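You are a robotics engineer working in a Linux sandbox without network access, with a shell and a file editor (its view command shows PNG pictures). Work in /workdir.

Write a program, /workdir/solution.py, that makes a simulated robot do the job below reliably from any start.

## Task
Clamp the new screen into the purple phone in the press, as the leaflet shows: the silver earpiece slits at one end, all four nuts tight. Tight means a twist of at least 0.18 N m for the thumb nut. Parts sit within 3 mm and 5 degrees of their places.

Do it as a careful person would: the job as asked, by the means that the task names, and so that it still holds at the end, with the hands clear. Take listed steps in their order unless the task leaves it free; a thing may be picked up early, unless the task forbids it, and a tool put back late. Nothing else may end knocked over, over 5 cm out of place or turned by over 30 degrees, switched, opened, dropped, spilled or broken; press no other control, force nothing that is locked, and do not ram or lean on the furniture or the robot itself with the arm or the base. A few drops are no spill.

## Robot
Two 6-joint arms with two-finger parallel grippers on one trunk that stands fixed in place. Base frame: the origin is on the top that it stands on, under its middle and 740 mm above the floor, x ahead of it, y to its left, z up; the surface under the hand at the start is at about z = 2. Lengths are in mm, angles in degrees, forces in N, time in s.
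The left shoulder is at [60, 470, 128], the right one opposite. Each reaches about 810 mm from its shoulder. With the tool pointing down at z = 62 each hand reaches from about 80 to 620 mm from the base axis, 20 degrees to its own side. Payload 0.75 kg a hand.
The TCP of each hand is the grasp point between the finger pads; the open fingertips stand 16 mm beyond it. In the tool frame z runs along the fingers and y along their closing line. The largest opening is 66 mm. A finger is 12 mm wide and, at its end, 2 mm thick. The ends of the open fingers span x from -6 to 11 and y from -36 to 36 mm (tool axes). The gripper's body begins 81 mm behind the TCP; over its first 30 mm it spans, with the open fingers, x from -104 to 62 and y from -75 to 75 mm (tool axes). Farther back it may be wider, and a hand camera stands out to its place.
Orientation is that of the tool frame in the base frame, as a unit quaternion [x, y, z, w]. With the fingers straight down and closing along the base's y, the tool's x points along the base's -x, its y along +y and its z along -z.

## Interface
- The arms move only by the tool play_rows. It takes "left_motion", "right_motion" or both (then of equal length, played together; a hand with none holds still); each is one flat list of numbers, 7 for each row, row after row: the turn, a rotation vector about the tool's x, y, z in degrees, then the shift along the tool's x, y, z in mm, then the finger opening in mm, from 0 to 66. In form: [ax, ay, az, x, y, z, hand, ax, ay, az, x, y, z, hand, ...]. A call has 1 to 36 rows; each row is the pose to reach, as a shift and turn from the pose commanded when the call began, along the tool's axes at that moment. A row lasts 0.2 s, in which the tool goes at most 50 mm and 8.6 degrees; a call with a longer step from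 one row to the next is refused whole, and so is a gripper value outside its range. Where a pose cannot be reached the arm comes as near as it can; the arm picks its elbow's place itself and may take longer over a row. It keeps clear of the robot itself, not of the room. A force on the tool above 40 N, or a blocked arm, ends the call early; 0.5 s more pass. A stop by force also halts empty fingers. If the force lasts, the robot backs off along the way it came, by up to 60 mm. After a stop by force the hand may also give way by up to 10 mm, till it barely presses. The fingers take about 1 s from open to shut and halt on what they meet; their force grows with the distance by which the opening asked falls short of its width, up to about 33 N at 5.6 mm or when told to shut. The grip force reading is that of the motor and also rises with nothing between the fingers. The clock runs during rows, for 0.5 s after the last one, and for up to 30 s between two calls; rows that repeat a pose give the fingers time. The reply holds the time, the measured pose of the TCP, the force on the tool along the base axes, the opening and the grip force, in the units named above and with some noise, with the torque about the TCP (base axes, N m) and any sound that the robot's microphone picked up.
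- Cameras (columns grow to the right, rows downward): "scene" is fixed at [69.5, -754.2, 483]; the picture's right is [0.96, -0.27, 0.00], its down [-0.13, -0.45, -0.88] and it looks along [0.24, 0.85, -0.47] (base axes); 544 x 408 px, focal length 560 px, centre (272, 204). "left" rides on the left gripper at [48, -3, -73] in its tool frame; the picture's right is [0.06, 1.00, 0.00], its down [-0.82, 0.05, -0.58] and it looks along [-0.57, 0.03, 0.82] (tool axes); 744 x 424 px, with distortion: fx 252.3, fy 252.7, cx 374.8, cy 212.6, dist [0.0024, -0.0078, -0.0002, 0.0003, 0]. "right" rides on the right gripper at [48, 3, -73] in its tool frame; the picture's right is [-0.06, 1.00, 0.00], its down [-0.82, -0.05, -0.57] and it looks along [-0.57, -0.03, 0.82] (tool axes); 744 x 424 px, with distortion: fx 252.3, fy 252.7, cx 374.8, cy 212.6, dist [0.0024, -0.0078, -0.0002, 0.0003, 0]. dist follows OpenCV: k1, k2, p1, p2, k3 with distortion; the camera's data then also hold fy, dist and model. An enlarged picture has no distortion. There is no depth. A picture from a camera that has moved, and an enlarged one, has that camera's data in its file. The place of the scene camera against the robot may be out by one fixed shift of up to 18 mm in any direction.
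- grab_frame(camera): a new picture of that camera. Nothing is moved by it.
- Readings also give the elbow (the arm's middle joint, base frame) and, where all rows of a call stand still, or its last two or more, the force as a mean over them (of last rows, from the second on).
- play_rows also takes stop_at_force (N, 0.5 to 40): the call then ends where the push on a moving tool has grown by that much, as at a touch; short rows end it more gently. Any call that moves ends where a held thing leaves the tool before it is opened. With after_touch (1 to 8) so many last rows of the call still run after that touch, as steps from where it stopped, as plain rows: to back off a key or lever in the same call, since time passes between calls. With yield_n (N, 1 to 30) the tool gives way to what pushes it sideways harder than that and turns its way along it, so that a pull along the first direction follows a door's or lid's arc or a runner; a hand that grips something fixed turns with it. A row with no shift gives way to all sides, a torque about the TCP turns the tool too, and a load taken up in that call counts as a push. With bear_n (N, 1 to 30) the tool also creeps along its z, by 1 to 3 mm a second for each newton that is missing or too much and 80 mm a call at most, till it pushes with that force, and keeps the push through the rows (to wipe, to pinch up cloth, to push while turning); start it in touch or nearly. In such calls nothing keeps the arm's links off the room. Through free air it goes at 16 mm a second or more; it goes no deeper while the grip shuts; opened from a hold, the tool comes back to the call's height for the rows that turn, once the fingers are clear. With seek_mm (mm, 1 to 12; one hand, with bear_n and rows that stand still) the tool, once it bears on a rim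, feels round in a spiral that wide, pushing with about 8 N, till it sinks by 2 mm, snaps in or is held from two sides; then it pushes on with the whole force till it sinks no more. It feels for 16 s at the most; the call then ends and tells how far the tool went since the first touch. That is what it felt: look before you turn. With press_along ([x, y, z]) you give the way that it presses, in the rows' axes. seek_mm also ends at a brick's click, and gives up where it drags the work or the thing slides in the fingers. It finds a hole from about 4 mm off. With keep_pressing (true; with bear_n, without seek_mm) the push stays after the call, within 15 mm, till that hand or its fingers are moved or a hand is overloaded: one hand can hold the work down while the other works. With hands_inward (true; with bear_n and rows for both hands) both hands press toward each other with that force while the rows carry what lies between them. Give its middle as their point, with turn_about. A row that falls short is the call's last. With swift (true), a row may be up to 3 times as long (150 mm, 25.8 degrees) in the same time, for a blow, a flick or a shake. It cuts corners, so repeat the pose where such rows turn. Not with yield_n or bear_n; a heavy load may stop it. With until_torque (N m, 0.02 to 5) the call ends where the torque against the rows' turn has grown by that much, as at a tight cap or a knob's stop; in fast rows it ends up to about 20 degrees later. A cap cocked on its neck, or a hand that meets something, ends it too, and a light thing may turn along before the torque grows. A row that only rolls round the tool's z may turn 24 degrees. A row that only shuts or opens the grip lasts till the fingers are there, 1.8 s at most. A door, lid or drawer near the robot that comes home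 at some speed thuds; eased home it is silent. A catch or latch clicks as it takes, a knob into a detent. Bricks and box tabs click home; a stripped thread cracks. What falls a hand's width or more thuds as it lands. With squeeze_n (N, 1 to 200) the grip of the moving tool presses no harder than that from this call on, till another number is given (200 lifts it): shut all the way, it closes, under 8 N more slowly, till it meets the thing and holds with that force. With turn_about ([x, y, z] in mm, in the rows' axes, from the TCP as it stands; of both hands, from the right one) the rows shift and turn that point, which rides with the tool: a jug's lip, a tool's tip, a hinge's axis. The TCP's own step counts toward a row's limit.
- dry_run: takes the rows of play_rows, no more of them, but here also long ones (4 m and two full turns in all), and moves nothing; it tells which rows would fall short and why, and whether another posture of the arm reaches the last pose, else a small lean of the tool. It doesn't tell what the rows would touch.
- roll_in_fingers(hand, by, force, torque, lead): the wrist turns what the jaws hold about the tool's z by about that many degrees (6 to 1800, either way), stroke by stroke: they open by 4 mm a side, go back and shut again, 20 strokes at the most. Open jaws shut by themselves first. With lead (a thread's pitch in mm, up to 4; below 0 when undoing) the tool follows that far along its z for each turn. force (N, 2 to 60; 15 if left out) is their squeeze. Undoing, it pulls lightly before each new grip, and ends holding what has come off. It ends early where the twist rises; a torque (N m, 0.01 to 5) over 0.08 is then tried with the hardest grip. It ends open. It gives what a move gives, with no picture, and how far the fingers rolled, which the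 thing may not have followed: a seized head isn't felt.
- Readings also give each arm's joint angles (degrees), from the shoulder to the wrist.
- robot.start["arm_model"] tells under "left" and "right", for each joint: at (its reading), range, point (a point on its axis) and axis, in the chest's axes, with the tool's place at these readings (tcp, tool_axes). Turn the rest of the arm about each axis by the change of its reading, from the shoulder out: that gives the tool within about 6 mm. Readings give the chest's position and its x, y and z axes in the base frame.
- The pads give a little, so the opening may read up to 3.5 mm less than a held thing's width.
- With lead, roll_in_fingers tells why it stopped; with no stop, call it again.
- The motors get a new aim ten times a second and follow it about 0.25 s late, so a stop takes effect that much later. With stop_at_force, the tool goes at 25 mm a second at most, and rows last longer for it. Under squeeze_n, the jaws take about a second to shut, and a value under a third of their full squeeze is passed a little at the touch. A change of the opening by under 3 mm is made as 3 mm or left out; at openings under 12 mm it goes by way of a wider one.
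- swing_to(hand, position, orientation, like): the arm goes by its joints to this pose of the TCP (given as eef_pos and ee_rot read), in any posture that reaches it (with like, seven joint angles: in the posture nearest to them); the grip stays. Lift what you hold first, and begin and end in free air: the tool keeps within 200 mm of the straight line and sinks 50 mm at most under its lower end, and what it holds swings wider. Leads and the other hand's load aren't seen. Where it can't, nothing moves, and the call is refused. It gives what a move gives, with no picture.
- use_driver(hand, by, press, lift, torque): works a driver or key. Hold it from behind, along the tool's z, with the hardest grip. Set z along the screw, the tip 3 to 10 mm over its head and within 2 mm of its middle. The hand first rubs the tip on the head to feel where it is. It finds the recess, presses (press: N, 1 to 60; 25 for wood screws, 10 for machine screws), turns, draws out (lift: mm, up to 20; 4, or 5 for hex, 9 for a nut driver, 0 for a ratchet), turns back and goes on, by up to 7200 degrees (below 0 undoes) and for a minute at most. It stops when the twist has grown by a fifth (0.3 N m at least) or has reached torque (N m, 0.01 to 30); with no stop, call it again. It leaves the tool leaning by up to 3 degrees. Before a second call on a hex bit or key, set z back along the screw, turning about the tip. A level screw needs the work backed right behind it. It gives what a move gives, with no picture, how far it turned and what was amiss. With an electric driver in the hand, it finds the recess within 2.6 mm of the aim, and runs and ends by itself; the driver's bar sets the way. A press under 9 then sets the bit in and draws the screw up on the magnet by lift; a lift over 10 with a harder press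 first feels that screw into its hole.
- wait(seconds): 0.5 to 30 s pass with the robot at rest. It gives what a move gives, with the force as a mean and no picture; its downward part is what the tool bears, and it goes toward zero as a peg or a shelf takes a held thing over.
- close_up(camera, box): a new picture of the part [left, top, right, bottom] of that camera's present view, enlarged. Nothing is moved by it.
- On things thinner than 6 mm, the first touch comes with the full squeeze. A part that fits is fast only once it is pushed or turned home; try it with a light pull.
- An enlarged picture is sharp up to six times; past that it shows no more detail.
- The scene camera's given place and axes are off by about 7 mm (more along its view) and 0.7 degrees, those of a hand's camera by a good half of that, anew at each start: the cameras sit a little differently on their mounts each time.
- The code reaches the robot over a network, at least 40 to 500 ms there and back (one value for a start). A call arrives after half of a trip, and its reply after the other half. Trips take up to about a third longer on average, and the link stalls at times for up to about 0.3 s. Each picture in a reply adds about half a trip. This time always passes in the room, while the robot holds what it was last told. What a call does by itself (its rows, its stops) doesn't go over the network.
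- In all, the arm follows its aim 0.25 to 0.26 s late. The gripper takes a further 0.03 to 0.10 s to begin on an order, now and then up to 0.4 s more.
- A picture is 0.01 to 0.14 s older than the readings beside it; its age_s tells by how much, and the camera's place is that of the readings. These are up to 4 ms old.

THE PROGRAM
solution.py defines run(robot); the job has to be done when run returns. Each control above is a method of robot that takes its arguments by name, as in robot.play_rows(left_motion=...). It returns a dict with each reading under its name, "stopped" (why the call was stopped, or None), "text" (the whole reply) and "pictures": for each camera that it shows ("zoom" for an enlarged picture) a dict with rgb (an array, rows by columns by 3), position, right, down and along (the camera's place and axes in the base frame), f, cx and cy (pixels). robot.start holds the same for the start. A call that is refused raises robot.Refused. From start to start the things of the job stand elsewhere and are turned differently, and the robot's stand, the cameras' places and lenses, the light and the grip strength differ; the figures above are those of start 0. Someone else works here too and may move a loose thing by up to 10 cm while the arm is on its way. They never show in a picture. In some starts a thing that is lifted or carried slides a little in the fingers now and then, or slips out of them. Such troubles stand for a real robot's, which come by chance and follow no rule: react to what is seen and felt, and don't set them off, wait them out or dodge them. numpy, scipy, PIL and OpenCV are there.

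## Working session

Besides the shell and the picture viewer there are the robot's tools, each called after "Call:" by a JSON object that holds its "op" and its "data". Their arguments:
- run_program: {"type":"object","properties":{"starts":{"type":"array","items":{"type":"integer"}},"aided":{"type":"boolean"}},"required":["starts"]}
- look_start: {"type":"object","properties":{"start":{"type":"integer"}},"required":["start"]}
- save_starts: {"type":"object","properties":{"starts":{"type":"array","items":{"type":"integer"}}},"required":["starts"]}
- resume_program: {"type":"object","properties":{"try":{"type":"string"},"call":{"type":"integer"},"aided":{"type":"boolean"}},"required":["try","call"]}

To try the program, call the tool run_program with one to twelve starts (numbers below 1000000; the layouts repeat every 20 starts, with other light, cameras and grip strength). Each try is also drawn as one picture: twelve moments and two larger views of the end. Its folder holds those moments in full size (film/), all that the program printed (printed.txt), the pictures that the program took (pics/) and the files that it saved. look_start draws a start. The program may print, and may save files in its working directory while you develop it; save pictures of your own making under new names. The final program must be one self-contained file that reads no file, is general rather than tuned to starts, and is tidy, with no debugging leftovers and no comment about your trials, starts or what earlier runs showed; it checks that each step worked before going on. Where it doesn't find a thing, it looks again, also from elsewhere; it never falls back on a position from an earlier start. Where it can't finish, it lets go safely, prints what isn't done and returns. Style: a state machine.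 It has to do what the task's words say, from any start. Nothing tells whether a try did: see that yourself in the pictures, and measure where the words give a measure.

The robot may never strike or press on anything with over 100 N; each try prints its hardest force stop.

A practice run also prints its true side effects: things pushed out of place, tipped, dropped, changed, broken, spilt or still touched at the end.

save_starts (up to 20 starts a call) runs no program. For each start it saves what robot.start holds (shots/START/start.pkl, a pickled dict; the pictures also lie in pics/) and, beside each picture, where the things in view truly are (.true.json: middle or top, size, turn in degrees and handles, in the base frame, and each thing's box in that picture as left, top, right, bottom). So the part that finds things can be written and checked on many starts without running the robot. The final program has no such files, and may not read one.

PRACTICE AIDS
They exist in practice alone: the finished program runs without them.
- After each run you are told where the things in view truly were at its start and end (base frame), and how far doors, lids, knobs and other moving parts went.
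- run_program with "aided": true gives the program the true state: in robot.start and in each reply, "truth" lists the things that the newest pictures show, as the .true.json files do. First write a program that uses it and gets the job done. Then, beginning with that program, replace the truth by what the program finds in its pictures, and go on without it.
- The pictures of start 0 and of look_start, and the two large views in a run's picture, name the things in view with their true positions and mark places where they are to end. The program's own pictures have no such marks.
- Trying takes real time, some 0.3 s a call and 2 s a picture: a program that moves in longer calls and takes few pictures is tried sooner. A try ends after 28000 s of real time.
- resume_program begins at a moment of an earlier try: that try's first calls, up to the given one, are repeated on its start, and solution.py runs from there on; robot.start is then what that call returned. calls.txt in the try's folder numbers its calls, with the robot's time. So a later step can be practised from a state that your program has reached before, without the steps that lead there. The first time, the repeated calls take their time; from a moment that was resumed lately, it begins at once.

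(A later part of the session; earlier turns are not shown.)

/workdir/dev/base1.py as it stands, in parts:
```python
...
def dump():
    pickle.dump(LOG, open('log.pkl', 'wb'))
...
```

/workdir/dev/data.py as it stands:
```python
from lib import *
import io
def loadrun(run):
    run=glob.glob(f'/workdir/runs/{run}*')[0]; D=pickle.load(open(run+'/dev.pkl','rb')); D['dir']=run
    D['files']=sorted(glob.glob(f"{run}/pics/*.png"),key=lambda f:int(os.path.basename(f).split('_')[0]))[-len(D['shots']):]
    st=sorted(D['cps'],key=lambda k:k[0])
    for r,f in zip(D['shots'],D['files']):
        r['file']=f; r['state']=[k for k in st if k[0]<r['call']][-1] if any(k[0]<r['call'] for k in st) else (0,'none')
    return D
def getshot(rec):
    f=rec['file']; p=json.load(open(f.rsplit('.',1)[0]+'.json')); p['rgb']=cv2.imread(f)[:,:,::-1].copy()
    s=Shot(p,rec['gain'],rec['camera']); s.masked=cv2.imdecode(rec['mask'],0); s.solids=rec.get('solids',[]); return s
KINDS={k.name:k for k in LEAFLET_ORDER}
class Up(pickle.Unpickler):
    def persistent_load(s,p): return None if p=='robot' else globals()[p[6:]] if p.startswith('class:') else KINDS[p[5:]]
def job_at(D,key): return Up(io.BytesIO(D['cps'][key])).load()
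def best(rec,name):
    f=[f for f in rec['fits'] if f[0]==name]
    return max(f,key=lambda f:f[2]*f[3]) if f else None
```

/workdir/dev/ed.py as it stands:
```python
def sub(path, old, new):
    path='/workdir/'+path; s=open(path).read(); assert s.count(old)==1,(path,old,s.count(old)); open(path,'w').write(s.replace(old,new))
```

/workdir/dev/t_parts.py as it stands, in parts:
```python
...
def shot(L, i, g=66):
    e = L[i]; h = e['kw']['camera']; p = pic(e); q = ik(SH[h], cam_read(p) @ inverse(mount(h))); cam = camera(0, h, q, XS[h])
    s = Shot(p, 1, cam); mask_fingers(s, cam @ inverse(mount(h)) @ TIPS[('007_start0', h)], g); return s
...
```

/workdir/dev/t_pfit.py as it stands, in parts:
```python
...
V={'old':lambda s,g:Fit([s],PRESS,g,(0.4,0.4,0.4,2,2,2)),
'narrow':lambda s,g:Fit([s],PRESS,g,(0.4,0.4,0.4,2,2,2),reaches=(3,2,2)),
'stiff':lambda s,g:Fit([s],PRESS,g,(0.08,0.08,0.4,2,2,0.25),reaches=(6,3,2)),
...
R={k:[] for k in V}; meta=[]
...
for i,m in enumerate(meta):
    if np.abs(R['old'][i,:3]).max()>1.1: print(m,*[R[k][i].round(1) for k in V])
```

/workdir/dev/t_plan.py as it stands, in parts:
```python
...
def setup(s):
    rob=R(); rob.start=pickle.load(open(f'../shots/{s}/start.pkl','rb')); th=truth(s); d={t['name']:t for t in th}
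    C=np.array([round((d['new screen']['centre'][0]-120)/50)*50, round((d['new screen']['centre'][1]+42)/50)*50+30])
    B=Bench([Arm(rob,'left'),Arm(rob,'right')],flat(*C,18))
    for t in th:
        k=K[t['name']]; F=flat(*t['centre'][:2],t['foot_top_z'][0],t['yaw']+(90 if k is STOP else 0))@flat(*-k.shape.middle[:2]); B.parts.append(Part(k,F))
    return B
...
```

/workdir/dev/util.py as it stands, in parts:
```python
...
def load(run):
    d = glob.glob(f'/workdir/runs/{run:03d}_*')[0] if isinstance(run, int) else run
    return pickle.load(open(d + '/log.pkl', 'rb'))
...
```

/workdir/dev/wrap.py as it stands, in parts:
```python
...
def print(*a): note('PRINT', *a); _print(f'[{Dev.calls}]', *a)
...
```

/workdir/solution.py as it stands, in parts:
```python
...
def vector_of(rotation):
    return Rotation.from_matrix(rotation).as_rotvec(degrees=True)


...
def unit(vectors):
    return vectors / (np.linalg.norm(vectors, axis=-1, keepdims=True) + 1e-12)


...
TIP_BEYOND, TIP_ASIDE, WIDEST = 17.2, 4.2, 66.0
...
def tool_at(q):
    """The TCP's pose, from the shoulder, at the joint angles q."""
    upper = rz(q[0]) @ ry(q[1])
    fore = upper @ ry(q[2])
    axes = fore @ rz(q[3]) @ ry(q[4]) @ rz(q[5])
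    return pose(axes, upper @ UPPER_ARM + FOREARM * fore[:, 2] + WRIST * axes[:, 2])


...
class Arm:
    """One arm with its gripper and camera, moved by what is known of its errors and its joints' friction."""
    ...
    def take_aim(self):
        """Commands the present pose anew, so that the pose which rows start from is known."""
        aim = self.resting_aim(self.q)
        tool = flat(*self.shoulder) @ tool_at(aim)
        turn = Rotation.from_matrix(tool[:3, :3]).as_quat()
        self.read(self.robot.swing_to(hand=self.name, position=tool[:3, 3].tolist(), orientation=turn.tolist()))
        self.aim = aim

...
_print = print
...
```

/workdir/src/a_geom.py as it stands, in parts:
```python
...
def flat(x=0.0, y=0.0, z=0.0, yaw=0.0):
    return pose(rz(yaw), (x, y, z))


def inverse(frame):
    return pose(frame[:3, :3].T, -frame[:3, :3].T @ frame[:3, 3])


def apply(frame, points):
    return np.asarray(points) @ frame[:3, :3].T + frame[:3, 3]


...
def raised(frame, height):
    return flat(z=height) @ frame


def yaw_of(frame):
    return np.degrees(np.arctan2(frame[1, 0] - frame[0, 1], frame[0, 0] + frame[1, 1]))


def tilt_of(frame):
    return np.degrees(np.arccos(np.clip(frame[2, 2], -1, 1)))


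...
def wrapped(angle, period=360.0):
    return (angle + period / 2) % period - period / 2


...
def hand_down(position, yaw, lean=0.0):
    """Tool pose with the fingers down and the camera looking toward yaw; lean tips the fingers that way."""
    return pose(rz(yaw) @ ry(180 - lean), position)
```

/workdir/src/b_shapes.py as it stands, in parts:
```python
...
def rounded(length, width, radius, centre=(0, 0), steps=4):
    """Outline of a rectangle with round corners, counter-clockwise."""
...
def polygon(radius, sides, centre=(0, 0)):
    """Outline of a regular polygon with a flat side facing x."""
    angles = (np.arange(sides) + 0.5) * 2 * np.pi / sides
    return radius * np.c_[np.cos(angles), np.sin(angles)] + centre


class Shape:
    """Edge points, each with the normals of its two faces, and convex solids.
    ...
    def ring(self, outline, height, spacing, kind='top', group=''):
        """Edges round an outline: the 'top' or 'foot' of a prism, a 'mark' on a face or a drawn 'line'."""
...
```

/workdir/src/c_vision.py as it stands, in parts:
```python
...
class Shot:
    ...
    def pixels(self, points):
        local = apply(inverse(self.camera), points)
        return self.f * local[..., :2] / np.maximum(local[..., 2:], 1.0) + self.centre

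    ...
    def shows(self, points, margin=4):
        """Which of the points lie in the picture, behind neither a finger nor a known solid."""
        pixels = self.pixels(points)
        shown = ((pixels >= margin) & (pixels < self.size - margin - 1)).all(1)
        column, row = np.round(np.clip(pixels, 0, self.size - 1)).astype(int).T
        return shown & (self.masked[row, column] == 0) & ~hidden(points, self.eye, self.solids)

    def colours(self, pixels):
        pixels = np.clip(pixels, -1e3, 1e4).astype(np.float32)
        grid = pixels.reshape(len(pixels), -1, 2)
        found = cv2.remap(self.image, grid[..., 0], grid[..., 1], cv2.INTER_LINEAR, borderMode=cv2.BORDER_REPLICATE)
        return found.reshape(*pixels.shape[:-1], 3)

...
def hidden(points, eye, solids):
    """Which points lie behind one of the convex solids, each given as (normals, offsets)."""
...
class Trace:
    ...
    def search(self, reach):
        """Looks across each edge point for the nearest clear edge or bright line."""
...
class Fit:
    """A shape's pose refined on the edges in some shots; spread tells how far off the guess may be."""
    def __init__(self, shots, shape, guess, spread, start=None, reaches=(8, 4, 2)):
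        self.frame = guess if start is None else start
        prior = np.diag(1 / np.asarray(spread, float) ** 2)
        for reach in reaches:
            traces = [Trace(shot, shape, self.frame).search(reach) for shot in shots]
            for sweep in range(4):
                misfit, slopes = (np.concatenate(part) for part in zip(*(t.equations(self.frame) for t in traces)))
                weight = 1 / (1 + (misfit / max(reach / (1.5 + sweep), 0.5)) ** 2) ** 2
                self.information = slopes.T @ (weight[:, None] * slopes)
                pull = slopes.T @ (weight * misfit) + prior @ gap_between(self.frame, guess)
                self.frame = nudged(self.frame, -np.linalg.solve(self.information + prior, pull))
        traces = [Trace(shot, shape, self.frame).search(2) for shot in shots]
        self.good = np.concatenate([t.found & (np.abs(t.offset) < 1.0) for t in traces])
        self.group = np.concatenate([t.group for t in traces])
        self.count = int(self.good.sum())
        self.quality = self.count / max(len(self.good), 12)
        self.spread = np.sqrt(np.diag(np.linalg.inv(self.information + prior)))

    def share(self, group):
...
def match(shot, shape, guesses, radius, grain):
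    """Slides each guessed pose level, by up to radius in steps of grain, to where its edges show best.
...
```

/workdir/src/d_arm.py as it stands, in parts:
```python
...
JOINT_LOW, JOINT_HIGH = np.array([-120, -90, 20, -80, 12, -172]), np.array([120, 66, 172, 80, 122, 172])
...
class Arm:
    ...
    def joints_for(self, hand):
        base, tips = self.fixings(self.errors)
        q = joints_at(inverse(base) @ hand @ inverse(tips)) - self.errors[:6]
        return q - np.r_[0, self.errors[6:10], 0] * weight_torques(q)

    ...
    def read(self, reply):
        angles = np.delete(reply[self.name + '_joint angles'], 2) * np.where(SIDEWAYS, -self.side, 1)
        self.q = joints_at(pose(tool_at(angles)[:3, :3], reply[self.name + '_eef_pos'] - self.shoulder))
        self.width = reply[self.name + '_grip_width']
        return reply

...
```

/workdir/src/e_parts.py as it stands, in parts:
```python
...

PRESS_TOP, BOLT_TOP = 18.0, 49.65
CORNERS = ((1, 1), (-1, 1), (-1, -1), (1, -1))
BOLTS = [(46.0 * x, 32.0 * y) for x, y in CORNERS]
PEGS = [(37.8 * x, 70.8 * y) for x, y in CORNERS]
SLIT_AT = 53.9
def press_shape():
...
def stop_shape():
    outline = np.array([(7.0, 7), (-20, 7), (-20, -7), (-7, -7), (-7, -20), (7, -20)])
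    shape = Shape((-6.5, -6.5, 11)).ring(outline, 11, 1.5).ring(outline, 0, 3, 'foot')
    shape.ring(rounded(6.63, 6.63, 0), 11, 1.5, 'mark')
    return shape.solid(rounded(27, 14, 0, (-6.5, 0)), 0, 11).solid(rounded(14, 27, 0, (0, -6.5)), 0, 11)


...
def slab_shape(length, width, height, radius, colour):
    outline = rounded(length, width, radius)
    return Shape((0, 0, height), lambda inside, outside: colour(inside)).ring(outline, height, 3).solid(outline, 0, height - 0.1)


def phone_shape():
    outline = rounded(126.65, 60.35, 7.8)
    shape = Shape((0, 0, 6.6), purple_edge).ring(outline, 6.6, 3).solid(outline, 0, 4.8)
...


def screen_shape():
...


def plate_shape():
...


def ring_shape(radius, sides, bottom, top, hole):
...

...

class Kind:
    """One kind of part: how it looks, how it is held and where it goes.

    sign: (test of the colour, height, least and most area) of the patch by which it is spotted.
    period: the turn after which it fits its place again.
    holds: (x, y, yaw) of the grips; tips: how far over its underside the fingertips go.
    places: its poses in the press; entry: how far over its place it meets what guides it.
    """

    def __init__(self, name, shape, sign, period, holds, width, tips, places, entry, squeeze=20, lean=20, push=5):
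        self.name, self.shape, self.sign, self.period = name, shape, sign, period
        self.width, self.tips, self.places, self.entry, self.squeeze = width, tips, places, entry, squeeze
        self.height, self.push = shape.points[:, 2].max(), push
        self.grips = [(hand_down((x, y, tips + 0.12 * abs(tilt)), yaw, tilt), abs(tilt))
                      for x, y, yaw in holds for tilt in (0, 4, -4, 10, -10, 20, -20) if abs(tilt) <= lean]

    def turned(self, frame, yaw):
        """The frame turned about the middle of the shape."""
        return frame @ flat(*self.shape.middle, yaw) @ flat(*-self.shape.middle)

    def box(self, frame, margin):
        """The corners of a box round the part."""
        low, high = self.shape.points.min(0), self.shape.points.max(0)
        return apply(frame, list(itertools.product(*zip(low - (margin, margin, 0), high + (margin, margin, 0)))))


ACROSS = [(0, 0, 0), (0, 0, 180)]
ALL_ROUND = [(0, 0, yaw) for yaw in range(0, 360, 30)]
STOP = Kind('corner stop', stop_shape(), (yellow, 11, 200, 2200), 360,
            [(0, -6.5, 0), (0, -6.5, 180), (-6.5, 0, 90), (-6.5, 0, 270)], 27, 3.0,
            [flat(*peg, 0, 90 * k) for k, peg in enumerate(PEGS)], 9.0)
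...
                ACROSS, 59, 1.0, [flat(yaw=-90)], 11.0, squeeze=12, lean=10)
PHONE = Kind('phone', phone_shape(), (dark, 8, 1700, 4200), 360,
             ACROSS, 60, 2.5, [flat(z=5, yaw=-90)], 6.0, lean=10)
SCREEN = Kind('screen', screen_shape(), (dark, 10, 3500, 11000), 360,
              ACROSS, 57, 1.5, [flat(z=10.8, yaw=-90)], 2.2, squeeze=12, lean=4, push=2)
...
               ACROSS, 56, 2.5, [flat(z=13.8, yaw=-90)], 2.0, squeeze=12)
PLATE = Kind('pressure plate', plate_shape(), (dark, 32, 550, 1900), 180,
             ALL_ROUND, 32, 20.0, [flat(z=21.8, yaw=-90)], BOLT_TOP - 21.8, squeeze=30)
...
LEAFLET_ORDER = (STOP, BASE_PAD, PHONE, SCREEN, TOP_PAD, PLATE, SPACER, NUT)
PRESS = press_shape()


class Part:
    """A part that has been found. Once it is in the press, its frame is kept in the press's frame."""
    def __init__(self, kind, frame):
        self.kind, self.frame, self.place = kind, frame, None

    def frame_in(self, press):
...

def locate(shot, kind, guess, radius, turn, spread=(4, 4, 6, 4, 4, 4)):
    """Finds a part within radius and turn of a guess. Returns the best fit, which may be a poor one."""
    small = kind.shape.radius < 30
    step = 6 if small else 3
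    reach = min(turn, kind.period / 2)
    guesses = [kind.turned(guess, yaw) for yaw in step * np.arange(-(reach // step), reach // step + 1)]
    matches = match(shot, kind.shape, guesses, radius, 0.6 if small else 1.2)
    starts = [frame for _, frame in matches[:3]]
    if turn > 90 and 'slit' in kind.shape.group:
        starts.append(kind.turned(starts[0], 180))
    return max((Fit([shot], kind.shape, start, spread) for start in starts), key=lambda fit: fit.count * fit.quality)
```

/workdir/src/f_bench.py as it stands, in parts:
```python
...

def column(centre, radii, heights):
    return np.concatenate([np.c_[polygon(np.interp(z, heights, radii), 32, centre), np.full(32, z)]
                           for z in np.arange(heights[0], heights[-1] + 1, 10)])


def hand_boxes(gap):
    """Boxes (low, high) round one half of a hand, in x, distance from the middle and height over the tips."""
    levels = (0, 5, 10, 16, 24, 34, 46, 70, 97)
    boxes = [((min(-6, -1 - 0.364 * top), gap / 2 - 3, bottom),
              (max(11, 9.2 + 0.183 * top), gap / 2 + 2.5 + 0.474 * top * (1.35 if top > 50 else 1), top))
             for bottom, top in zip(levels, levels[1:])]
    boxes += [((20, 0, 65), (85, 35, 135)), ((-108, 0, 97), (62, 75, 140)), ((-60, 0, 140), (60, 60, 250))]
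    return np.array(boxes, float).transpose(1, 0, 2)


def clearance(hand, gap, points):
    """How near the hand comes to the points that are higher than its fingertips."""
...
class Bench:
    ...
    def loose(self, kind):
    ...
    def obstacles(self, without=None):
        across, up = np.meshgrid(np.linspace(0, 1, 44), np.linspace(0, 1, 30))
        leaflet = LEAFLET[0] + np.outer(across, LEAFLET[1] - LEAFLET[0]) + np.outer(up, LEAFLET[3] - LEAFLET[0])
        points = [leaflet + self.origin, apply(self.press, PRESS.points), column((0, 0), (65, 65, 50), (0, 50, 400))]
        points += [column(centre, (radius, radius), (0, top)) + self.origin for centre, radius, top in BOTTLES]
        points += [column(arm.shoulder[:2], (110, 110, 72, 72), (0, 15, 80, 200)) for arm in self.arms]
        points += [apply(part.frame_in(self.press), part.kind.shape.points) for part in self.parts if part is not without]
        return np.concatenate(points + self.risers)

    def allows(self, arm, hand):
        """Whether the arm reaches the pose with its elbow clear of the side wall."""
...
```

```bash
cd /workdir/dev && python3 - <<'EOF'
from ed import sub
s=open('/workdir/src/e_parts.py').read()
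a=s.index('class Kind:'); b=s.index('PRESS = press_shape()')
s=s[:a]+'''class Kind:
    """One kind of part: how it looks, how it is held and where it goes.

    sign: (test of the colour, height, least and most area) of the patch by which it is spotted.
    period: the turn after which it fits its place again.
    holds: (x, y, yaw) of the grips; tips: how far over its underside the fingertips go.
    places: its poses in the press; entry: how far over its place it meets what guides it.
    floor: how far over its place the fingertips have to stay; from there it drops in.
    """

    def __init__(self, name, shape, sign, period, holds, width, tips, places, entry, squeeze=20, lean=20, floor=0):
        self.name, self.shape, self.sign, self.period = name, shape, sign, period
        self.width, self.tips, self.places, self.entry, self.squeeze = width, tips, places, entry, squeeze
        self.height, self.floor = shape.points[:, 2].max(), floor
        self.grips = [(hand_down((x, y, tips + 0.12 * max(abs(tilt) - 4, 0)), yaw, tilt) @ flat(x=-3), abs(tilt))
                      for x, y, yaw in holds for tilt in (0, 4, -4, 10, -10, 20, -20, 30, -30) if abs(tilt) <= lean]

    def turned(self, frame, yaw):
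        """The frame turned about the middle of the shape."""
        return frame @ flat(*self.shape.middle, yaw) @ flat(*-self.shape.middle)

    def box(self, frame, margin):
        """The corners of a box round the part."""
        low, high = self.shape.points.min(0), self.shape.points.max(0)
        return apply(frame, list(itertools.product(*zip(low - (margin, margin, 0), high + (margin, margin, 0)))))

    def misplacement(self, frame, goal):
        """How far a pose is off a goal: sideways, in height, in tilt and in turn."""
        gap = inverse(goal) @ frame
        turn = abs(wrapped(yaw_of(gap), self.period)) * (self.period > 90)
        return np.array([np.linalg.norm(gap[:2, 3]), abs(gap[2, 3]), tilt_of(gap), turn])


ACROSS = [(0, 0, 0), (0, 0, 180)]
ALL_ROUND = [(0, 0, yaw) for yaw in range(0, 360, 30)]
STOP = Kind('corner stop', stop_shape(), (yellow, 11, 200, 2200), 360,
            [(0, -6.5, 0), (0, -6.5, 180), (-6.5, 0, 90), (-6.5, 0, 270)], 27, 3.0,
            [flat(*peg, 0, 90 * k) for k, peg in enumerate(PEGS)], 9.0)
BASE_PAD = Kind('base pad', slab_shape(124.7, 58.85, 4.3, 6.8, red), (red, 10, 4500, 12000), 180,
                ACROSS, 59, 1.2, [flat(yaw=-90)], 11.0, squeeze=14, lean=10)
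PHONE = Kind('phone', phone_shape(), (dark, 8, 1700, 4200), 360,
             ACROSS, 60, 1.8, [flat(z=5, yaw=-90)], 6.0, lean=10)
SCREEN = Kind('screen', screen_shape(), (dark, 10, 3500, 11000), 360,
              ACROSS, 56.5, 0.6, [flat(z=10.5, yaw=-90)], 2.5, squeeze=14, lean=4, floor=2.5)
TOP_PAD = Kind('top pad', slab_shape(120.3, 56, 6.9, 6.8, blue), (blue, 10, 4500, 12000), 180,
               ACROSS, 56, 2.0, [flat(z=13.5, yaw=-90)], 2.0, squeeze=14)
PLATE = Kind('pressure plate', plate_shape(), (dark, 32, 550, 1900), 180,
             ALL_ROUND, 32, 20.0, [flat(z=20.3, yaw=-90)], BOLT_TOP - 20.3, squeeze=30)
SPACER = Kind('spacer', ring_shape(9, 20, 0, 10, 3.64), (pierced, 12, 8, 110), 30,
              ALL_ROUND, 18, 2.0, [flat(*bolt, 31.5) for bolt in BOLTS], BOLT_TOP - 31.5, floor=4.5)
NUT = Kind('thumb nut', ring_shape(13, 12, 4, 14, 3.35), STOP.sign, 30,
           ALL_ROUND, 25, 2.5, [flat(*bolt, THREAD_START) for bolt in BOLTS], BOLT_TOP - THREAD_START)
LEAFLET_ORDER = (STOP, BASE_PAD, PHONE, SCREEN, TOP_PAD, PLATE, SPACER, NUT)
'''+s[b:]
a=s.index('def locate(')
s=s[:a]+'''def slit_shows(shot, shape, frame):
    """1 if the bright earpiece slit shows where a pose has it, -1 if it does not, 0 if that end is hidden."""
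    level = shape.points[shape.group == 'slit'][0, 2]
    spots = apply(frame, [(SLIT_AT + 1.5 * x, y, level) for x in range(-5, 6) for y in (-5, 0, 5)])
    grey = shot.colours(shot.pixels(spots)).reshape(11, 9).mean(1)
    if (grey[3:-3] - np.maximum(grey[:-6], grey[6:])).max() > 60:
        return 1
    return -int(shot.shows(spots[9:-9]).all())


def locate(shot, kind, guess, radius, turn, spread=(4, 4, 6, 4, 4, 4)):
    """Finds a part within radius and turn of a guess. Returns the best fit, which may be a poor one."""
    shape, small = kind.shape, kind.shape.radius < 30
    step = 6 if small else 3
    reach = min(turn, kind.period / 2)
    guesses = [kind.turned(guess, yaw) for yaw in step * np.arange(-(reach // step), reach // step + 1)]
    matches = match(shot, shape, guesses, radius, 0.6 if small else 1.2)
    starts = [frame for _, frame in matches[:3]] + [guess]
    best = max((Fit([shot], shape, start, spread) for start in starts), key=lambda fit: fit.merit)
    if 'slit' in shape.group:
        other = kind.turned(best.frame, 180)
        if slit_shows(shot, shape, other) > slit_shows(shot, shape, best.frame):
            return Fit([shot], shape, other, spread)
    return best


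def locate_press(shot, guess):
    """The best fit of the press near a guess whose height is well known."""
    starts = (guess, match(shot, PRESS, [guess], 10, 1.0)[0][1])
    fits = [Fit([shot], PRESS, guess, (0.4, 0.4, 0.6, 3, 3, 2), start, reaches)
            for start in starts for reaches in ((3, 2, 2), (8, 4, 2))]
    return max(fits, key=lambda fit: fit.count - 5 * (fit.frame[2, 3] - guess[2, 3]) ** 2)


def screen_seated(shot, phone):
    """Whether the phone's rim shows all along the screen, with the screen's slit at its place within it."""
    rim = Fit([shot], RIM, phone, (0.3, 0.3, 1, 2, 2, 0.5), reaches=(10, 6, 4, 2))
    slit = Fit([shot], SLIT, rim.frame, (0.01, 0.01, 0.01, 3, 3, 0.01))
    offset = (inverse(rim.frame) @ slit.frame)[:2, 3]
    return rim.quality > 0.75 and slit.quality > 0.7 and (np.abs(offset) < (1.4, 0.9)).all()
'''
open('/workdir/src/e_parts.py','w').write(s)
sub('src/e_parts.py','PRESS = press_shape()\n','''PRESS = press_shape()
RIM = Shape((0, 0, 8)).ring(rounded(123.9, 58.36, 6.8), 8, 3, 'line')
SLIT = Shape((SLIT_AT, 0, 8.45)).ring(rounded(4.2, 18.4, 2, (SLIT_AT, 0), 2), 8.45, 1.5, 'mark')
''')
sub('src/e_parts.py','PRESS_TOP, BOLT_TOP = 18.0, 49.65\n','PRESS_TOP, BOLT_TOP, THREAD_START, NUT_SEAT, PITCH = 18.0, 49.65, 46.6, 41.5, 1.0\n')
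sub('src/c_vision.py','''        self.quality = self.count / max(len(self.good), 12)
''','''        self.quality = self.count / max(len(self.good), 12)
        self.merit = self.count * self.quality
''')
sub('src/e_parts.py','''        self.kind, self.frame, self.place = kind, frame, None
''','''        self.kind, self.frame, self.place, self.tries = kind, frame, None, 0
''')
EOF
python3 - <<'EOF'
import re
s=open('/workdir/dev/t_pfit.py').read()
a=s.index("'narrow'"); b=s.index("R={k:[]")
s=s[:a]+"'new':locate_press}\n"+s[b:]
s=s.replace("np.abs(R['old'][i,:3]).max()>1.1","np.abs(R['new'][i,:3]).max()>1.1")
open('/workdir/dev/t_pfit.py','w').write(s)
EOF
(python3 t_plan.py 0 1 2 3 4 5 6 7 8 9 > ../tmp/p1.txt 2>&1 &) ; python3 t_pfit.py;  python3 t_plan.py 10 11 12 13 14 15 16 17 18 19 > ../tmp/p2.txt 2>&1; cat ../tmp/p1.txt ../tmp/p2.txt
```

```text
old early 167 rms [0.53 0.45 0.48] p95 [1.   0.88 0.86] q 0.91 0.6
old late 56 rms [0.55 0.56 0.79] p95 [1.02 1.08 2.  ] q 0.85 0.57
new early 167 rms [0.46 0.45 0.37] p95 [0.93 0.88 0.73] q 0.92 0.67
new late 56 rms [0.5  0.56 0.46] p95 [0.99 1.01 1.02] q 0.87 0.6
('_start0', 183, 'corner stop', 'align') [-0.2 -0.   0.5  0.7] [-0.5 -0.3  1.2  0.8]
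('_start0', 383, 'spacer', 'align') [-0.3 -0.7  1.1  1. ] [-0.3 -0.7  1.1  1. ]
('start16', 115, 'corner stop', 'align') [-0.6  1.4  0.   1. ] [-0.6  1.4  0.   1. ]
('start16', 234, 'base pad', 'align') [-0.1  0.2  1.2  1. ] [-0.1  0.2  1.2  1. ]
('start16', 405, 'spacer', 'align') [-0.2  0.2 -0.3  0.7] [-0.1 -0.9 -1.2  0.7]
('start16', 445, 'spacer', 'align') [-1.1  0.6  0.   0.9] [-1.1  0.6  0.   0.9]
('_start4', 156, 'corner stop', 'inspect') [ 0.9 -1.1  0.5  0.8] [ 0.9 -1.1  0.5  0.8]
('_start4', 256, 'screen', 'align') [-1.7 -1.  -0.6  1. ] [-1.8 -1.  -0.6  1. ]
('_start4', 260, 'screen', 'align') [-1.4 -0.9 -0.5  1. ] [-1.4 -0.9 -0.5  1. ]
('_start4', 268, 'screen', 'inspect') [-1.5 -0.8 -0.3  0.9] [-1.5 -0.8 -0.3  0.9]
('_start4', 285, 'top pad', 'align') [-1.2 -0.7 -0.1  1. ] [-1.3 -0.7 -0.1  1. ]
('_start9', 241, 'base pad', 'align') [-0.  -0.1  1.7  1. ] [-0.  -0.1  1.7  1. ]
('_start9', 395, 'spacer', 'align') [-0.6  1.4 -0.2  0.6] [-0.6  1.4 -0.2  0.6]
('_start9', 406, 'spacer', 'inspect') [ 0.1 -1.4 -0.7  0.7] [ 0.1 -1.4 -0.7  0.7]
0 [250.  30.] | l1 l1 l4 l11/20 | l5/4 | l3/4 | l3/4 | r2 | r2 | r1 l1 r1 l2 | r8 l10/10S(140,20) l1 l12/20S(160,-60) r1 60
1 [200.  30.] | l1 l1 l4 l9/4S(-62,-131) r1 | l5/4 | l3/4 | l2 | r2 | r2 | l1 l1 l2 r4/10 | r1 r4 l9/10S(140,-60) l1 32
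2 [250.  30.] | l1 l1 l4 l7 | l5/4 | l3/4 | r2 | r2 | r2 | l1 l1 l2 | r1 l1 r2 r10/10S(160,0) l1 26
3 [250. 130.] | l1 l2 l6 l8 | l5/4 | l4/4 | l2 | r10/20 | l7/20 | l1 l1 l2 l3/4 | l1 l11/10S(40,-140) l1 r10/10S(80,-140) l1 46
4 [200.  80.] | r1 l1 l5 l9 | l5/4 | l3/4 | r2 | r10/20 | r3/4 | l1 l2 l2 l6/20 | r1 r1 l9/10S(140,-80) l1 23
5 [250.  30.] | l1 l2 l4 l4 | l5/4 | l3/4 | r2 | r2 | r2 | l1 l1 l2 l2 | r1 l1 r2 4
6 [250.  80.] | l1 l2 l9/10 l10/20 | l5/4 | l4/4 | l2 | r3/4 | r5/10 | l1 l1 r1 l2 | r1 l8 r10/10S(20,-140) l1 30
7 [200. 130.] | l1 l2 l4 FAIL[array([108., 357.])] | l5/4 | l10/4 | l2 | r7/10 | l3 | l1 l2 r2/4 l4/4 | l1 l3 l10/10S(120,-120) l1 33
10 [200.  80.] | r1 l1 l3 l6/10 | l5/4 | l3/4 | r2 | r2 | r3/4 | l1 r1 l2 l4/4 | r1 l1 r10/10S(120,-100) r1 35
11 [250. 130.] | l1 l1 l4 l7 | l5/4 | l3/4 | l2 | r10/20 | l7/20 | l1 l1 l1 l2 | l1 l10/10S(80,-140) l1 r7S(80,-140) l1 56
12 [200.  30.] | l1 l1 l4 l7/4 | l5/4 | l3/4 | l2 | r2 | r2 | l1 l2 l3/4 l4/10 | r1 r3 l6 4
13 [200.  30.] | l1 l1 l4 l4 | l7/4 | l3/4 | l2 | r2 | r2 | l1 l1 l2 l3/4 | r2 r6 r9/10S(160,0) l1 27
14 [250. 130.] | l1 l2 l4 l10/20 | l5/4 | l3/4 | l2 | r9S(120,-160) l3/4 | l7/20 | l1 l1 l3/4 l4/10 | l1 l5 l11/10S(40,-140) l1 26
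15 [200.  80.] | l1 l2 l9 FAIL[array([101.,  -5.])] | l5/4 | l3/4 | r2 | r2 | r3/4 | l1 l2 l4/10 l7/20 | l1 r1 l4 5
16 [300.  30.] | l1 l1 l2 l4 | l5/4 | l3/4 | r3/4 | r4/4 | r2 | l1 l1 l1 l6/20 | r1 l9/10S(-140,-120) l1 r10/10S(-60,-140) r1 47
17 [300.  80.] | l1 l1 l2 l6 | l5/4 | l3/4 | l3/4 | r4/10 | l5/10 | l1 l1 l1 l2 | l4 r11/20S(0,-140) r1 r10/10S(-20,-140) l1 63
18 [250. 130.] | l1 l3 l4 l8 | l5/4 | l3/4 | l2 | r10/20 | l2 | l1 l2 l4/10 l4/10 | l1 l2 l11/10S(40,-140) l1 28
19 [200.  30.] | l1 l2/4 l4 l6/10 | l5/4 | l3/4 | l2 | r4/4 | r2 | l1 r1 l3/10 l6/20 | r1 l6 r7 6
```

```bash
cd /workdir/dev && cat > t_cramp.py <<'EOF'
from t_plan import *
for s,xy in ((7,(108,357)),(15,(101,-5))):
    B=setup(s); p=min(B.loose(STOP),key=lambda p:np.linalg.norm(p.frame[:2,3]-xy)); print(s,'middle',apply(p.frame,STOP.shape.middle),'yaw',yaw_of(p.frame).round(),'press',B.origin)
    for q in B.parts:
        d=np.linalg.norm(q.frame[:2,3]-p.frame[:2,3])
        if 0<d<110: print('   near',q.kind.name,q.frame[:2,3].round())
    ob=B.obstacles(without=p)
    for arm in B.arms:
      for x,y,yaw in [(0, -6.5, 0), (0, -6.5, 180), (-6.5, 0, 90), (-6.5, 0, 270),(-6.5,-13.5,180),(-6.5,-13.5,0),(0,-6.5,90),(0,-6.5,270)][:4]:
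        row=[]
        for tilt in (-45,-40,-30,-20,-10,0,10,20,30,40,45):
            h=p.frame@hand_down((x,y,3+0.12*max(abs(tilt)-4,0)),yaw,tilt)@flat(x=-3); q=arm.joints_for(h)
            row.append(f"{tilt}:{clearance(h,39,ob):.0f}"+('' if B.allows(arm,h) and B.allows(arm,raised(h,15)) else 'x%d'%np.argmax((q<JOINT_LOW)|(q>JOINT_HIGH))))
        print('  ',arm.name,'look',round(wrapped(yaw+yaw_of(p.frame))),' '.join(row))
EOF
python3 t_cramp.py; python3 - <<'EOF'
import cv2,numpy as np
cv2.imwrite('/workdir/tmp/a.png',np.hstack([cv2.resize(cv2.imread(f'/workdir/shots/{s}/pics/000_scene.png'),None,fx=1.4,fy=1.4) for s in (7,15)]))
EOF
```

```text
7 middle [116. 352.  13.] yaw 105.0 press [200. 130.   0.]
   near corner stop [117. 257.]
   near spacer [182. 328.]
   left look 105 -45:0x2 -40:0x2 -30:0x2 -20:0x2 -10:0 0:0 10:0x5 20:0x5 30:3x5 40:0x5 45:5x5
   left look -75 -45:0 -40:0 -30:6 -20:0 -10:0 0:0 10:0 20:0x2 30:0x2 40:0x2 45:0x2
   left look -165 -45:0x0 -40:0 -30:0 -20:0 -10:0 0:0 10:0 20:0 30:0 40:0 45:0
   left look 15 -45:0 -40:0 -30:0 -20:0 -10:0 0:0 10:0 20:0 30:0 40:0 45:0x0
   right look 105 -45:0x1 -40:0x1 -30:0x1 -20:0x1 -10:0x1 0:0x1 10:0x1 20:0x1 30:3x1 40:0x1 45:5x1
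   right look -75 -45:0x1 -40:0x1 -30:6x1 -20:0x1 -10:0x1 0:0x1 10:0x1 20:0x1 30:0x1 40:0x1 45:0x1
   right look -165 -45:0x1 -40:0x1 -30:0x1 -20:0x1 -10:0x1 0:0x1 10:0x1 20:0x1 30:0x1 40:0x1 45:0x1
   right look 15 -45:0x1 -40:0x1 -30:0x1 -20:0x1 -10:0x1 0:0x1 10:0x1 20:0x1 30:0x1 40:0x1 45:0x1
15 middle [106. -13.  11.] yaw 78.0 press [200.  80.   0.]
   left look 78 -45:0x3 -40:0 -30:0 -20:0 -10:0 0:0 10:0 20:0 30:0 40:0x1 45:0x1
   left look -102 -45:0x1 -40:0x1 -30:0 -20:0 -10:0 0:0 10:0 20:0 30:0 40:0 45:0x3
   left look 168 -45:0 -40:0 -30:0 -20:0 -10:0 0:0 10:0 20:0 30:0 40:0 45:0
   left look -12 -45:0 -40:0 -30:0 -20:0 -10:0 0:0 10:0 20:0 30:0 40:0 45:0
   right look 78 -45:0x1 -40:0x1 -30:0 -20:0 -10:0 0:0 10:0 20:0 30:0 40:0x4 45:0x3
   right look -102 -45:0x3 -40:0x3 -30:0 -20:0 -10:0x5 0:0x5 10:0x5 20:0x5 30:0x5 40:0x1 45:0x1
   right look 168 -45:0 -40:0 -30:0 -20:0 -10:0 0:0 10:0 20:0 30:0 40:0 45:0
   right look -12 -45:0 -40:0 -30:0 -20:0 -10:0 0:0 10:0 20:0 30:0 40:0 45:0
```

View /workdir/tmp/a.png

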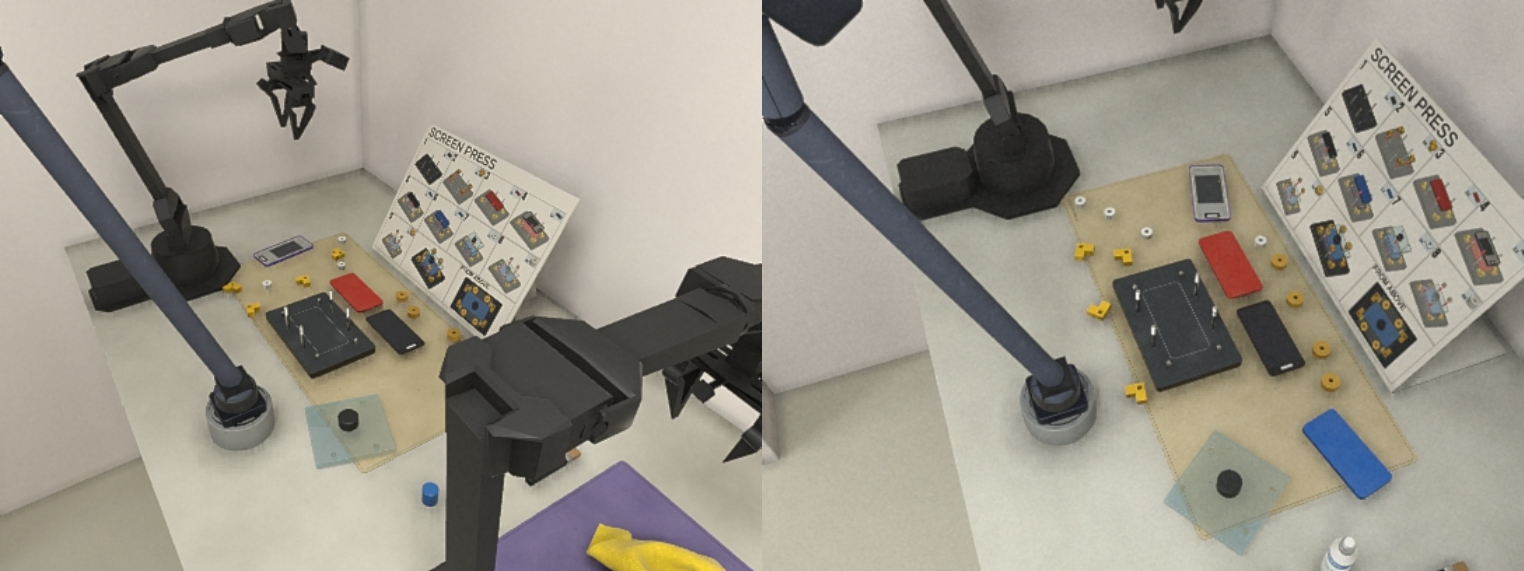

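```bash
cd /workdir && cat > exp/probe.py <<'EOF'
def run2(robot):
    arms = [Arm(robot, 'left'), Arm(robot, 'right')]; out = []
    for arm, centre, way, name in ((arms[0], np.zeros(2), np.array([1., 0]), 'pole'), (arms[0], np.array([60., 470]), unit(np.array([56., -118])), 'base')):
        arm.take_aim(); cur = flat(*arm.shoulder) @ tool_at(arm.aim)
        for z, lean in ((3, 0), (56, 0), (3, 20), (3, -20), (3, -30), (150, 0)):
            for yaw in range(-180, 180, 15):
                if lean and yaw % 45: continue
                if z > 3 and yaw % 30: continue
                ds = np.arange(230, 54, -5.0); rows = []
                look = np.degrees(np.arctan2(way[1], way[0])) + yaw
                for d in ds:
                    T = hand_down((*(centre + d * way), z), look, lean) @ flat(z=-TIP_BEYOND); s = inverse(cur) @ T
                    rows += [*vector_of(s[:3, :3]), *s[:3, 3], 40]
                try: r = robot.dry_run(**{arm.name + '_motion': rows})
                except robot.Refused as e: r = dict(text='REFUSED ' + str(e))
                out.append((name, z, lean, yaw, r['text']))
    pickle.dump(out, open('probe.pkl', 'wb'))
    for o in out[:3]: _print(o)
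EOF
python3 build.py exp exp/probe.py && echo "run = run2" >> solution.py
```

```text
1503 lines
```

Call:
{"op": "run_program", "data": {"starts": [15]}}

```text
start 15: the program ran to its end; ended at 46 s after 146 calls; force stops 0; side effects: none; picture: runs/025_start15/film.png
truly, at the start (base frame, mm): corner stop middle [115.0, 254.0, 8.0], turned 63.0 degrees; corner stop middle [103.0, 142.0, 7.0], turned -137.0 degrees; corner stop middle [169.0, 223.0, 8.0], turned -14.0 degrees; corner stop middle [106.0, -13.0, 7.0], turned -12.0 degrees; base pad middle [320.0, 152.0, 12.0], turned -90.0 degrees; glued phone body middle [352.0, 308.0, 6.0], turned -108.0 degrees; new screen middle [320.0, 8.0, 10.0], turned -90.0 degrees; top pad middle [337.0, -189.0, 6.0], turned -78.0 degrees; pressure plate middle [169.0, -183.0, 20.0], turned 34.0 degrees; nylon spacer middle [141.0, 360.0, 7.0], turned -11.0 degrees; nylon spacer middle [386.0, 179.0, 7.0], turned 143.0 degrees; nylon spacer middle [179.0, 319.0, 7.0], turned -114.0 degrees; nylon spacer middle [221.0, 258.0, 7.0], turned -112.0 degrees; thumb nut middle [394.0, 129.0, 9.0], turned -114.0 degrees; thumb nut middle [385.0, 56.0, 9.0], turned -103.0 degrees; thumb nut middle [379.0, -38.0, 9.0], turned -92.0 degrees
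truly, at the end (base frame, mm): corner stop middle [115.0, 254.0, 8.0], turned 63.0 degrees; corner stop middle [103.0, 142.0, 7.0], turned -137.0 degrees; corner stop middle [169.0, 223.0, 8.0], turned -14.0 degrees; corner stop middle [106.0, -13.0, 7.0], turned -12.0 degrees; base pad middle [320.0, 152.0, 12.0], turned -90.0 degrees; glued phone body middle [352.0, 308.0, 6.0], turned -108.0 degrees; new screen middle [320.0, 8.0, 10.0], turned -90.0 degrees; top pad middle [337.0, -189.0, 6.0], turned -78.0 degrees; pressure plate middle [169.0, -183.0, 20.0], turned 34.0 degrees; nylon spacer middle [141.0, 360.0, 7.0], turned -11.0 degrees; nylon spacer middle [386.0, 179.0, 7.0], turned 143.0 degrees; nylon spacer middle [179.0, 319.0, 7.0], turned -114.0 degrees; nylon spacer middle [221.0, 258.0, 7.0], turned -112.0 degrees; thumb nut middle [394.0, 129.0, 9.0], turned -114.0 degrees; thumb nut middle [385.0, 56.0, 9.0], turned -103.0 degrees; thumb nut middle [379.0, -38.0, 9.0], turned -92.0 degrees
('pole', 3, 0, -180, 'left hand would fall short: row 1, 2, 3, 4, 5, 6, 7, 8, 9, 10, 11, 12, 13, 14, 15, 16, 17, 18, 19, 20, 21, 22, 23, 24, 25, 26, 27, 28, 29, 30, 31, 32, 33, 34, 35, 36 (row 1: joint 6 at its end (1 is at the shoulder); short by 179.0 mm and 62.0 degrees; no clear posture reaches the last pose from here; it does with the tool turned by [-21.0, 21.0, 0.0] degrees about the base axes)')
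('pole', 3, 0, -165, "left hand would fall short: row 25, 26, 27, 28, 29, 30, 31, 32, 33, 34, 35, 36 (row 25: the arm would meet the robot's body; short by 7.0 mm and 0.0 degrees; no clear posture reaches the last pose from here)")
('pole', 3, 0, -150, "left hand would fall short: row 31, 32, 33, 34, 35, 36 (row 31: the arm would meet the robot's body; short by 3.0 mm and 0.0 degrees; no clear posture reaches the last pose from here)")
```

```bash
cd /workdir && cat > dev/t_probe.py <<'EOF'
from t_plan import *
import re,collections
out=pickle.load(open('/workdir/runs/025_start15/probe.pkl','rb')); B=setup(15); B.parts=[]; ob=B.obstacles(); ob=ob[(np.hypot(*ob[:,:2].T)<70)|(np.hypot(*(ob[:,:2]-(60,470)).T)<115)]
T=collections.defaultdict(list)
for name,z,lean,yaw,t in out:
    m=re.search(r'\(row (\d+): ([^;]*);',t); centre,way=((np.zeros(2),np.array([1.,0])) if name=='pole' else (np.array([60.,470]),unit(np.array([56.,-118]))))
    d=230-5*(int(m[1])-1) if m else 50; why='' if not m or 'body' in m[2] else m[2][:7].replace('joint ','j').replace(' ','')
    look=np.degrees(np.arctan2(way[1],way[0]))+yaw
    mine=next((dd for dd in np.arange(230,50,-5) if clearance(hand_down((*(centre+dd*way),z),look,lean),40,ob)<0.5),50)
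    T[name,z,lean].append(f'{yaw}:{d}{why}({mine})')
for k,v in T.items(): print(k,' '.join(v))
print(set(re.search(r'\(row \d+: ([^;]*);',o[4])[1] for o in out if '(row' in o[4]))
EOF
cd dev; python3 t_probe.py
```

```text
('pole', 3, 0) -180:230j6(170) -165:110(175) -150:80(190) -135:95(185) -120:105(155) -105:105(150) -90:100(145) -75:105(145) -60:100(150) -45:90(155) -30:75(145) -15:80(150) 0:80(145) 15:80(150) 30:75(145) 45:90(155) 60:100(150) 75:105(145) 90:100(145) 105:210j6(150) 120:230j6(155) 135:230j6(185) 150:230j6(190) 165:230j6(175)
('pole', 56, 0) -180:230j6(165) -150:55(185) -120:75(155) -90:75(145) -60:75(150) -30:50(145) 0:55(145) 30:50(145) 60:75(150) 90:85j6(145) 120:230j6(155) 150:230j6(185)
('pole', 3, 20) -180:230j6(125) -135:75(160) -90:100(145) -45:115(185) 0:120(195) 45:115(185) 90:100(145) 135:230j6(160)
('pole', 3, -20) -180:180(210) -135:115(195) -90:100(145) -45:75(120) 0:50(115) 45:75(120) 90:100(145) 135:230j6(195)
('pole', 3, -30) -180:195(230) -135:135(195) -90:100(145) -45:70(110) 0:50(100) 45:70(110) 90:100(145) 135:230j6(195)
('pole', 150, 0) -180:230j6(160) -150:50(180) -120:50(150) -90:50(140) -60:50(150) -30:50(140) 0:50(140) 30:50(140) 60:50(150) 90:85j6(140) 120:230j6(150) 150:230j6(180)
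('base', 3, 0) -180:230j6(180) -165:230j6(185) -150:230j6(195) -135:230j6(195) -120:230j6(170) -105:165(160) -90:165(155) -75:170(160) -60:165(160) -45:155(165) -30:150(160) -15:135(165) 0:130(160) 15:145(165) 30:160(165) 45:170(160) 60:170(160) 75:165(155) 90:165(155) 105:170(160) 120:165(170) 135:155(190) 150:145(200) 165:150(185)
('base', 56, 0) -180:230j6(180) -150:230j6(195) -120:230j6(170) -90:150(155) -60:145(160) -30:130(155) 0:120(155) 30:140(160) 60:150(160) 90:150(155) 120:140(170) 150:130(200)
('base', 3, 20) -180:230j6(135) -135:230j6(165) -90:175(155) -45:180(190) 0:195(205) 45:190(190) 90:170(155) 135:135(165)
('base', 3, -20) -180:230(215) -135:230j6(220) -90:170(155) -45:140(130) 0:110(125) 45:150(130) 90:180(155) 135:195(210)
('base', 3, -30) -180:230(230) -135:230j6(230) -90:170(155) -45:130(125) 0:105(110) 45:140(125) 90:175(155) 135:200(230)
('base', 150, 0) -180:230j6(95) -150:230j6(110) -120:230j6(135) -90:50(135) -60:50(130) -30:50(105) 0:50(90) 30:50(105) 60:50(135) 90:50(135) 120:50(140) 150:50(110)
{"the arm would meet the robot's body", 'joint 6 at its end (1 is at the shoulder)'}
```

```bash
cd /workdir/dev && python3 - <<'EOF'
from ed import sub
sub('src/f_bench.py','''def column(centre, radii, heights):
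    return np.concatenate([np.c_[polygon(np.interp(z, heights, radii), 32, centre), np.full(32, z)]
                           for z in np.arange(heights[0], heights[-1] + 1, 10)])
''','''def column(centre, radii, heights, lean=0.0):
    """Points on a round column, which may lean toward x by so many mm for each mm of its height."""
    rings = [np.c_[polygon(np.interp(z, heights, radii), 32, centre), np.full(32, z)] + (lean * z, 0, 0)
             for z in np.arange(heights[0], heights[-1] + 1, 10)]
    return np.concatenate(rings)
''')
sub('src/f_bench.py','''apply(self.press, PRESS.points), column((0, 0), (65, 65, 50), (0, 50, 400))]
''','''apply(self.press, PRESS.points)]
        points += [column((0, 0), (48, 48), (0, 50)), column((28, 0), (38, 28, 28), (60, 120, 400), lean=-0.5)]
''')
sub('src/f_bench.py','(110, 110, 72, 72)','(110, 110, 78, 78)')
sub('src/f_bench.py','((20, 0, 65), (85, 35, 135))','((20, 0, 65), (78, 35, 135))')
sub('src/e_parts.py','for k, peg in enumerate(PEGS)], 9.0)','for k, peg in enumerate(PEGS)], 9.0, lean=30)')
s=open('t_probe.py').read().replace('ob=ob[(np.hypot(*ob[:,:2].T)<70)','ob=ob[(ob[:,0]<70)&(np.abs(ob[:,1])<70)'); open('t_probe.py','w').write(s)
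EOF
python3 t_probe.py | sed -E 's/-?[0-9]+:[0-9]+j6\([0-9]+\) ?//g'; python3 t_cramp.py | grep -E "left"
```

```text
('pole', 3, 0) -165:110(120) -150:80(135) -135:95(125) -120:105(115) -105:105(115) -90:100(115) -75:105(115) -60:100(115) -45:90(105) -30:75(110) -15:80(110) 0:80(105) 15:80(110) 30:75(110) 45:90(105) 60:100(115) 75:105(115) 90:100(115) 
('pole', 56, 0) -150:55(100) -120:75(75) -90:75(75) -60:75(70) -30:50(70) 0:55(65) 30:50(70) 60:75(70) 
('pole', 3, 20) -135:75(85) -90:100(115) -45:115(135) 0:120(145) 45:115(135) 90:100(115) 
('pole', 3, -20) -180:180(170) -135:115(150) -90:100(115) -45:75(70) 0:50(65) 45:75(70) 90:100(115) 
('pole', 3, -30) -180:195(200) -135:135(170) -90:100(110) -45:70(65) 0:50(50) 45:70(65) 90:100(110) 
('pole', 150, 0) -150:50(55) -120:50(50) -90:50(50) -60:50(50) -30:50(50) 0:50(50) 30:50(50) 60:50(50) 
('base', 3, 0) -105:165(165) -90:165(160) -75:170(165) -60:165(165) -45:155(170) -30:150(160) -15:135(165) 0:130(160) 15:145(165) 30:160(165) 45:170(170) 60:170(170) 75:165(160) 90:165(160) 105:170(165) 120:165(175) 135:155(200) 150:145(205) 165:150(190)
('base', 56, 0) -90:150(160) -60:145(165) -30:130(160) 0:120(155) 30:140(160) 60:150(170) 90:150(160) 120:140(175) 150:130(205)
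('base', 3, 20) -90:175(165) -45:180(200) 0:195(210) 45:190(195) 90:170(160) 135:135(170)
('base', 3, -20) -180:230(225) -90:170(160) -45:140(130) 0:110(125) 45:150(135) 90:180(165) 135:195(220)
('base', 3, -30) -180:230(230) -90:170(160) -45:130(125) 0:105(110) 45:140(125) 90:175(160) 135:200(230)
('base', 150, 0) -90:50(145) -60:50(140) -30:50(115) 0:50(95) 30:50(115) 60:50(140) 90:50(145) 120:50(145) 150:50(120)
{"the arm would meet the robot's body", 'joint 6 at its end (1 is at the shoulder)'}
   left look 105 -45:0x2 -40:0x2 -30:0x2 -20:0x2 -10:0 0:0 10:0x5 20:0x5 30:0x5 40:0x5 45:9x5
   left look -75 -45:0 -40:0 -30:6 -20:0 -10:0 0:0 10:0 20:0x2 30:0x2 40:0x2 45:0x2
   left look -165 -45:0x0 -40:0 -30:0 -20:0 -10:0 0:0 10:0 20:0 30:0 40:0 45:0
   left look 15 -45:0 -40:0 -30:0 -20:0 -10:0 0:0 10:0 20:0 30:0 40:0 45:0x0
   left look 78 -45:0x3 -40:0 -30:0 -20:0 -10:0 0:0 10:0 20:0 30:0 40:0x1 45:0x1
   left look -102 -45:0x1 -40:0x1 -30:0 -20:0 -10:0 0:0 10:0 20:0 30:0 40:0 45:0x3
   left look 168 -45:0 -40:0 -30:0 -20:0 -10:0 0:0 10:3 20:0 30:0 40:0 45:0
   left look -12 -45:0 -40:0 -30:0 -20:0 -10:0 0:0 10:0 20:0 30:0 40:0 45:0
```

```bash
cd /workdir/dev && cat > t_cramp2.py <<'EOF'
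from t_plan import *
B=setup(15); p=min(B.loose(STOP),key=lambda p:np.linalg.norm(p.frame[:2,3]-(101,-5))); ob=B.obstacles(without=p)
for x,y,yaw in [(-6.5, 0, 90), (-6.5, 0, 270)]:
  for tilt in (-20,-10,-4,0,10,20):
    h=p.frame@hand_down((x,y,3+0.12*max(abs(tilt)-4,0)),yaw,tilt)@flat(x=-3)
    pts=ob[ob[:,2]>h[2,3]+1]; local=apply(inverse(h),pts)*(1,1,-1); local[:,1]=np.abs(local[:,1]); low,high=hand_boxes(39)
    d=np.linalg.norm(np.maximum(low-local[:,None],local[:,None]-high).clip(0),axis=2); i,j=np.unravel_index(d.argmin(),d.shape)
    print(round(wrapped(yaw+yaw_of(p.frame))),tilt,h[:3,3].round(),d.min().round(1),'pt',pts[i].round(),'local',local[i].round(),'box',j,low[j],high[j])
EOF
python3 t_cramp2.py
```

```text
168 -20 [ 97. -11.   4.] 0.0 pt [-31.  24.  60.] local [-106.    8.   98.] box 9 [-108.    0.   97.] [ 62.  75. 140.]
168 -10 [ 97. -11.   3.] 0.0 pt [16.  3. 90.] local [-66.   3. 100.] box 9 [-108.    0.   97.] [ 62.  75. 140.]
168 -4 [ 97. -11.   3.] 0.0 pt [  9.   3. 100.] local [-82.   4. 103.] box 9 [-108.    0.   97.] [ 62.  75. 140.]
168 0 [ 97. -11.   3.] 0.0 pt [  3.   3. 110.] local [-95.   6. 107.] box 9 [-108.    0.   97.] [ 62.  75. 140.]
168 10 [ 97. -11.   4.] 3.2 pt [152.  48.  68.] local [30. 69. 70.] box 7 [-36.31  16.5   70.  ] [26.95 84.07 97.  ]
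168 20 [ 97. -11.   6.] 0.0 pt [156.  49.  68.] local [21. 71. 73.] box 7 [-36.31  16.5   70.  ] [26.95 84.07 97.  ]
-12 -20 [102. -12.   4.] 0.0 pt [156.  49.  68.] local [-15.  71.  73.] box 7 [-36.31  16.5   70.  ] [26.95 84.07 97.  ]
-12 -10 [103. -12.   3.] 0.0 pt [156.  49.  68.] local [-27.  71.  70.] box 7 [-36.31  16.5   70.  ] [26.95 84.07 97.  ]
-12 -4 [103. -12.   3.] 2.5 pt [156.  48.  68.] local [-35.  70.  67.] box 7 [-36.31  16.5   70.  ] [26.95 84.07 97.  ]
-12 0 [103. -12.   3.] 0.0 pt [29.  4. 70.] local [75.  0. 67.] box 8 [20.  0. 65.] [ 78.  35. 135.]
-12 10 [103. -12.   4.] 0.0 pt [36.  4. 60.] local [58.  2. 67.] box 8 [20.  0. 65.] [ 78.  35. 135.]
-12 20 [102. -12.   6.] 0.0 pt [37. 30. 50.] local [53. 28. 66.] box 8 [20.  0. 65.] [ 78.  35. 135.]
```

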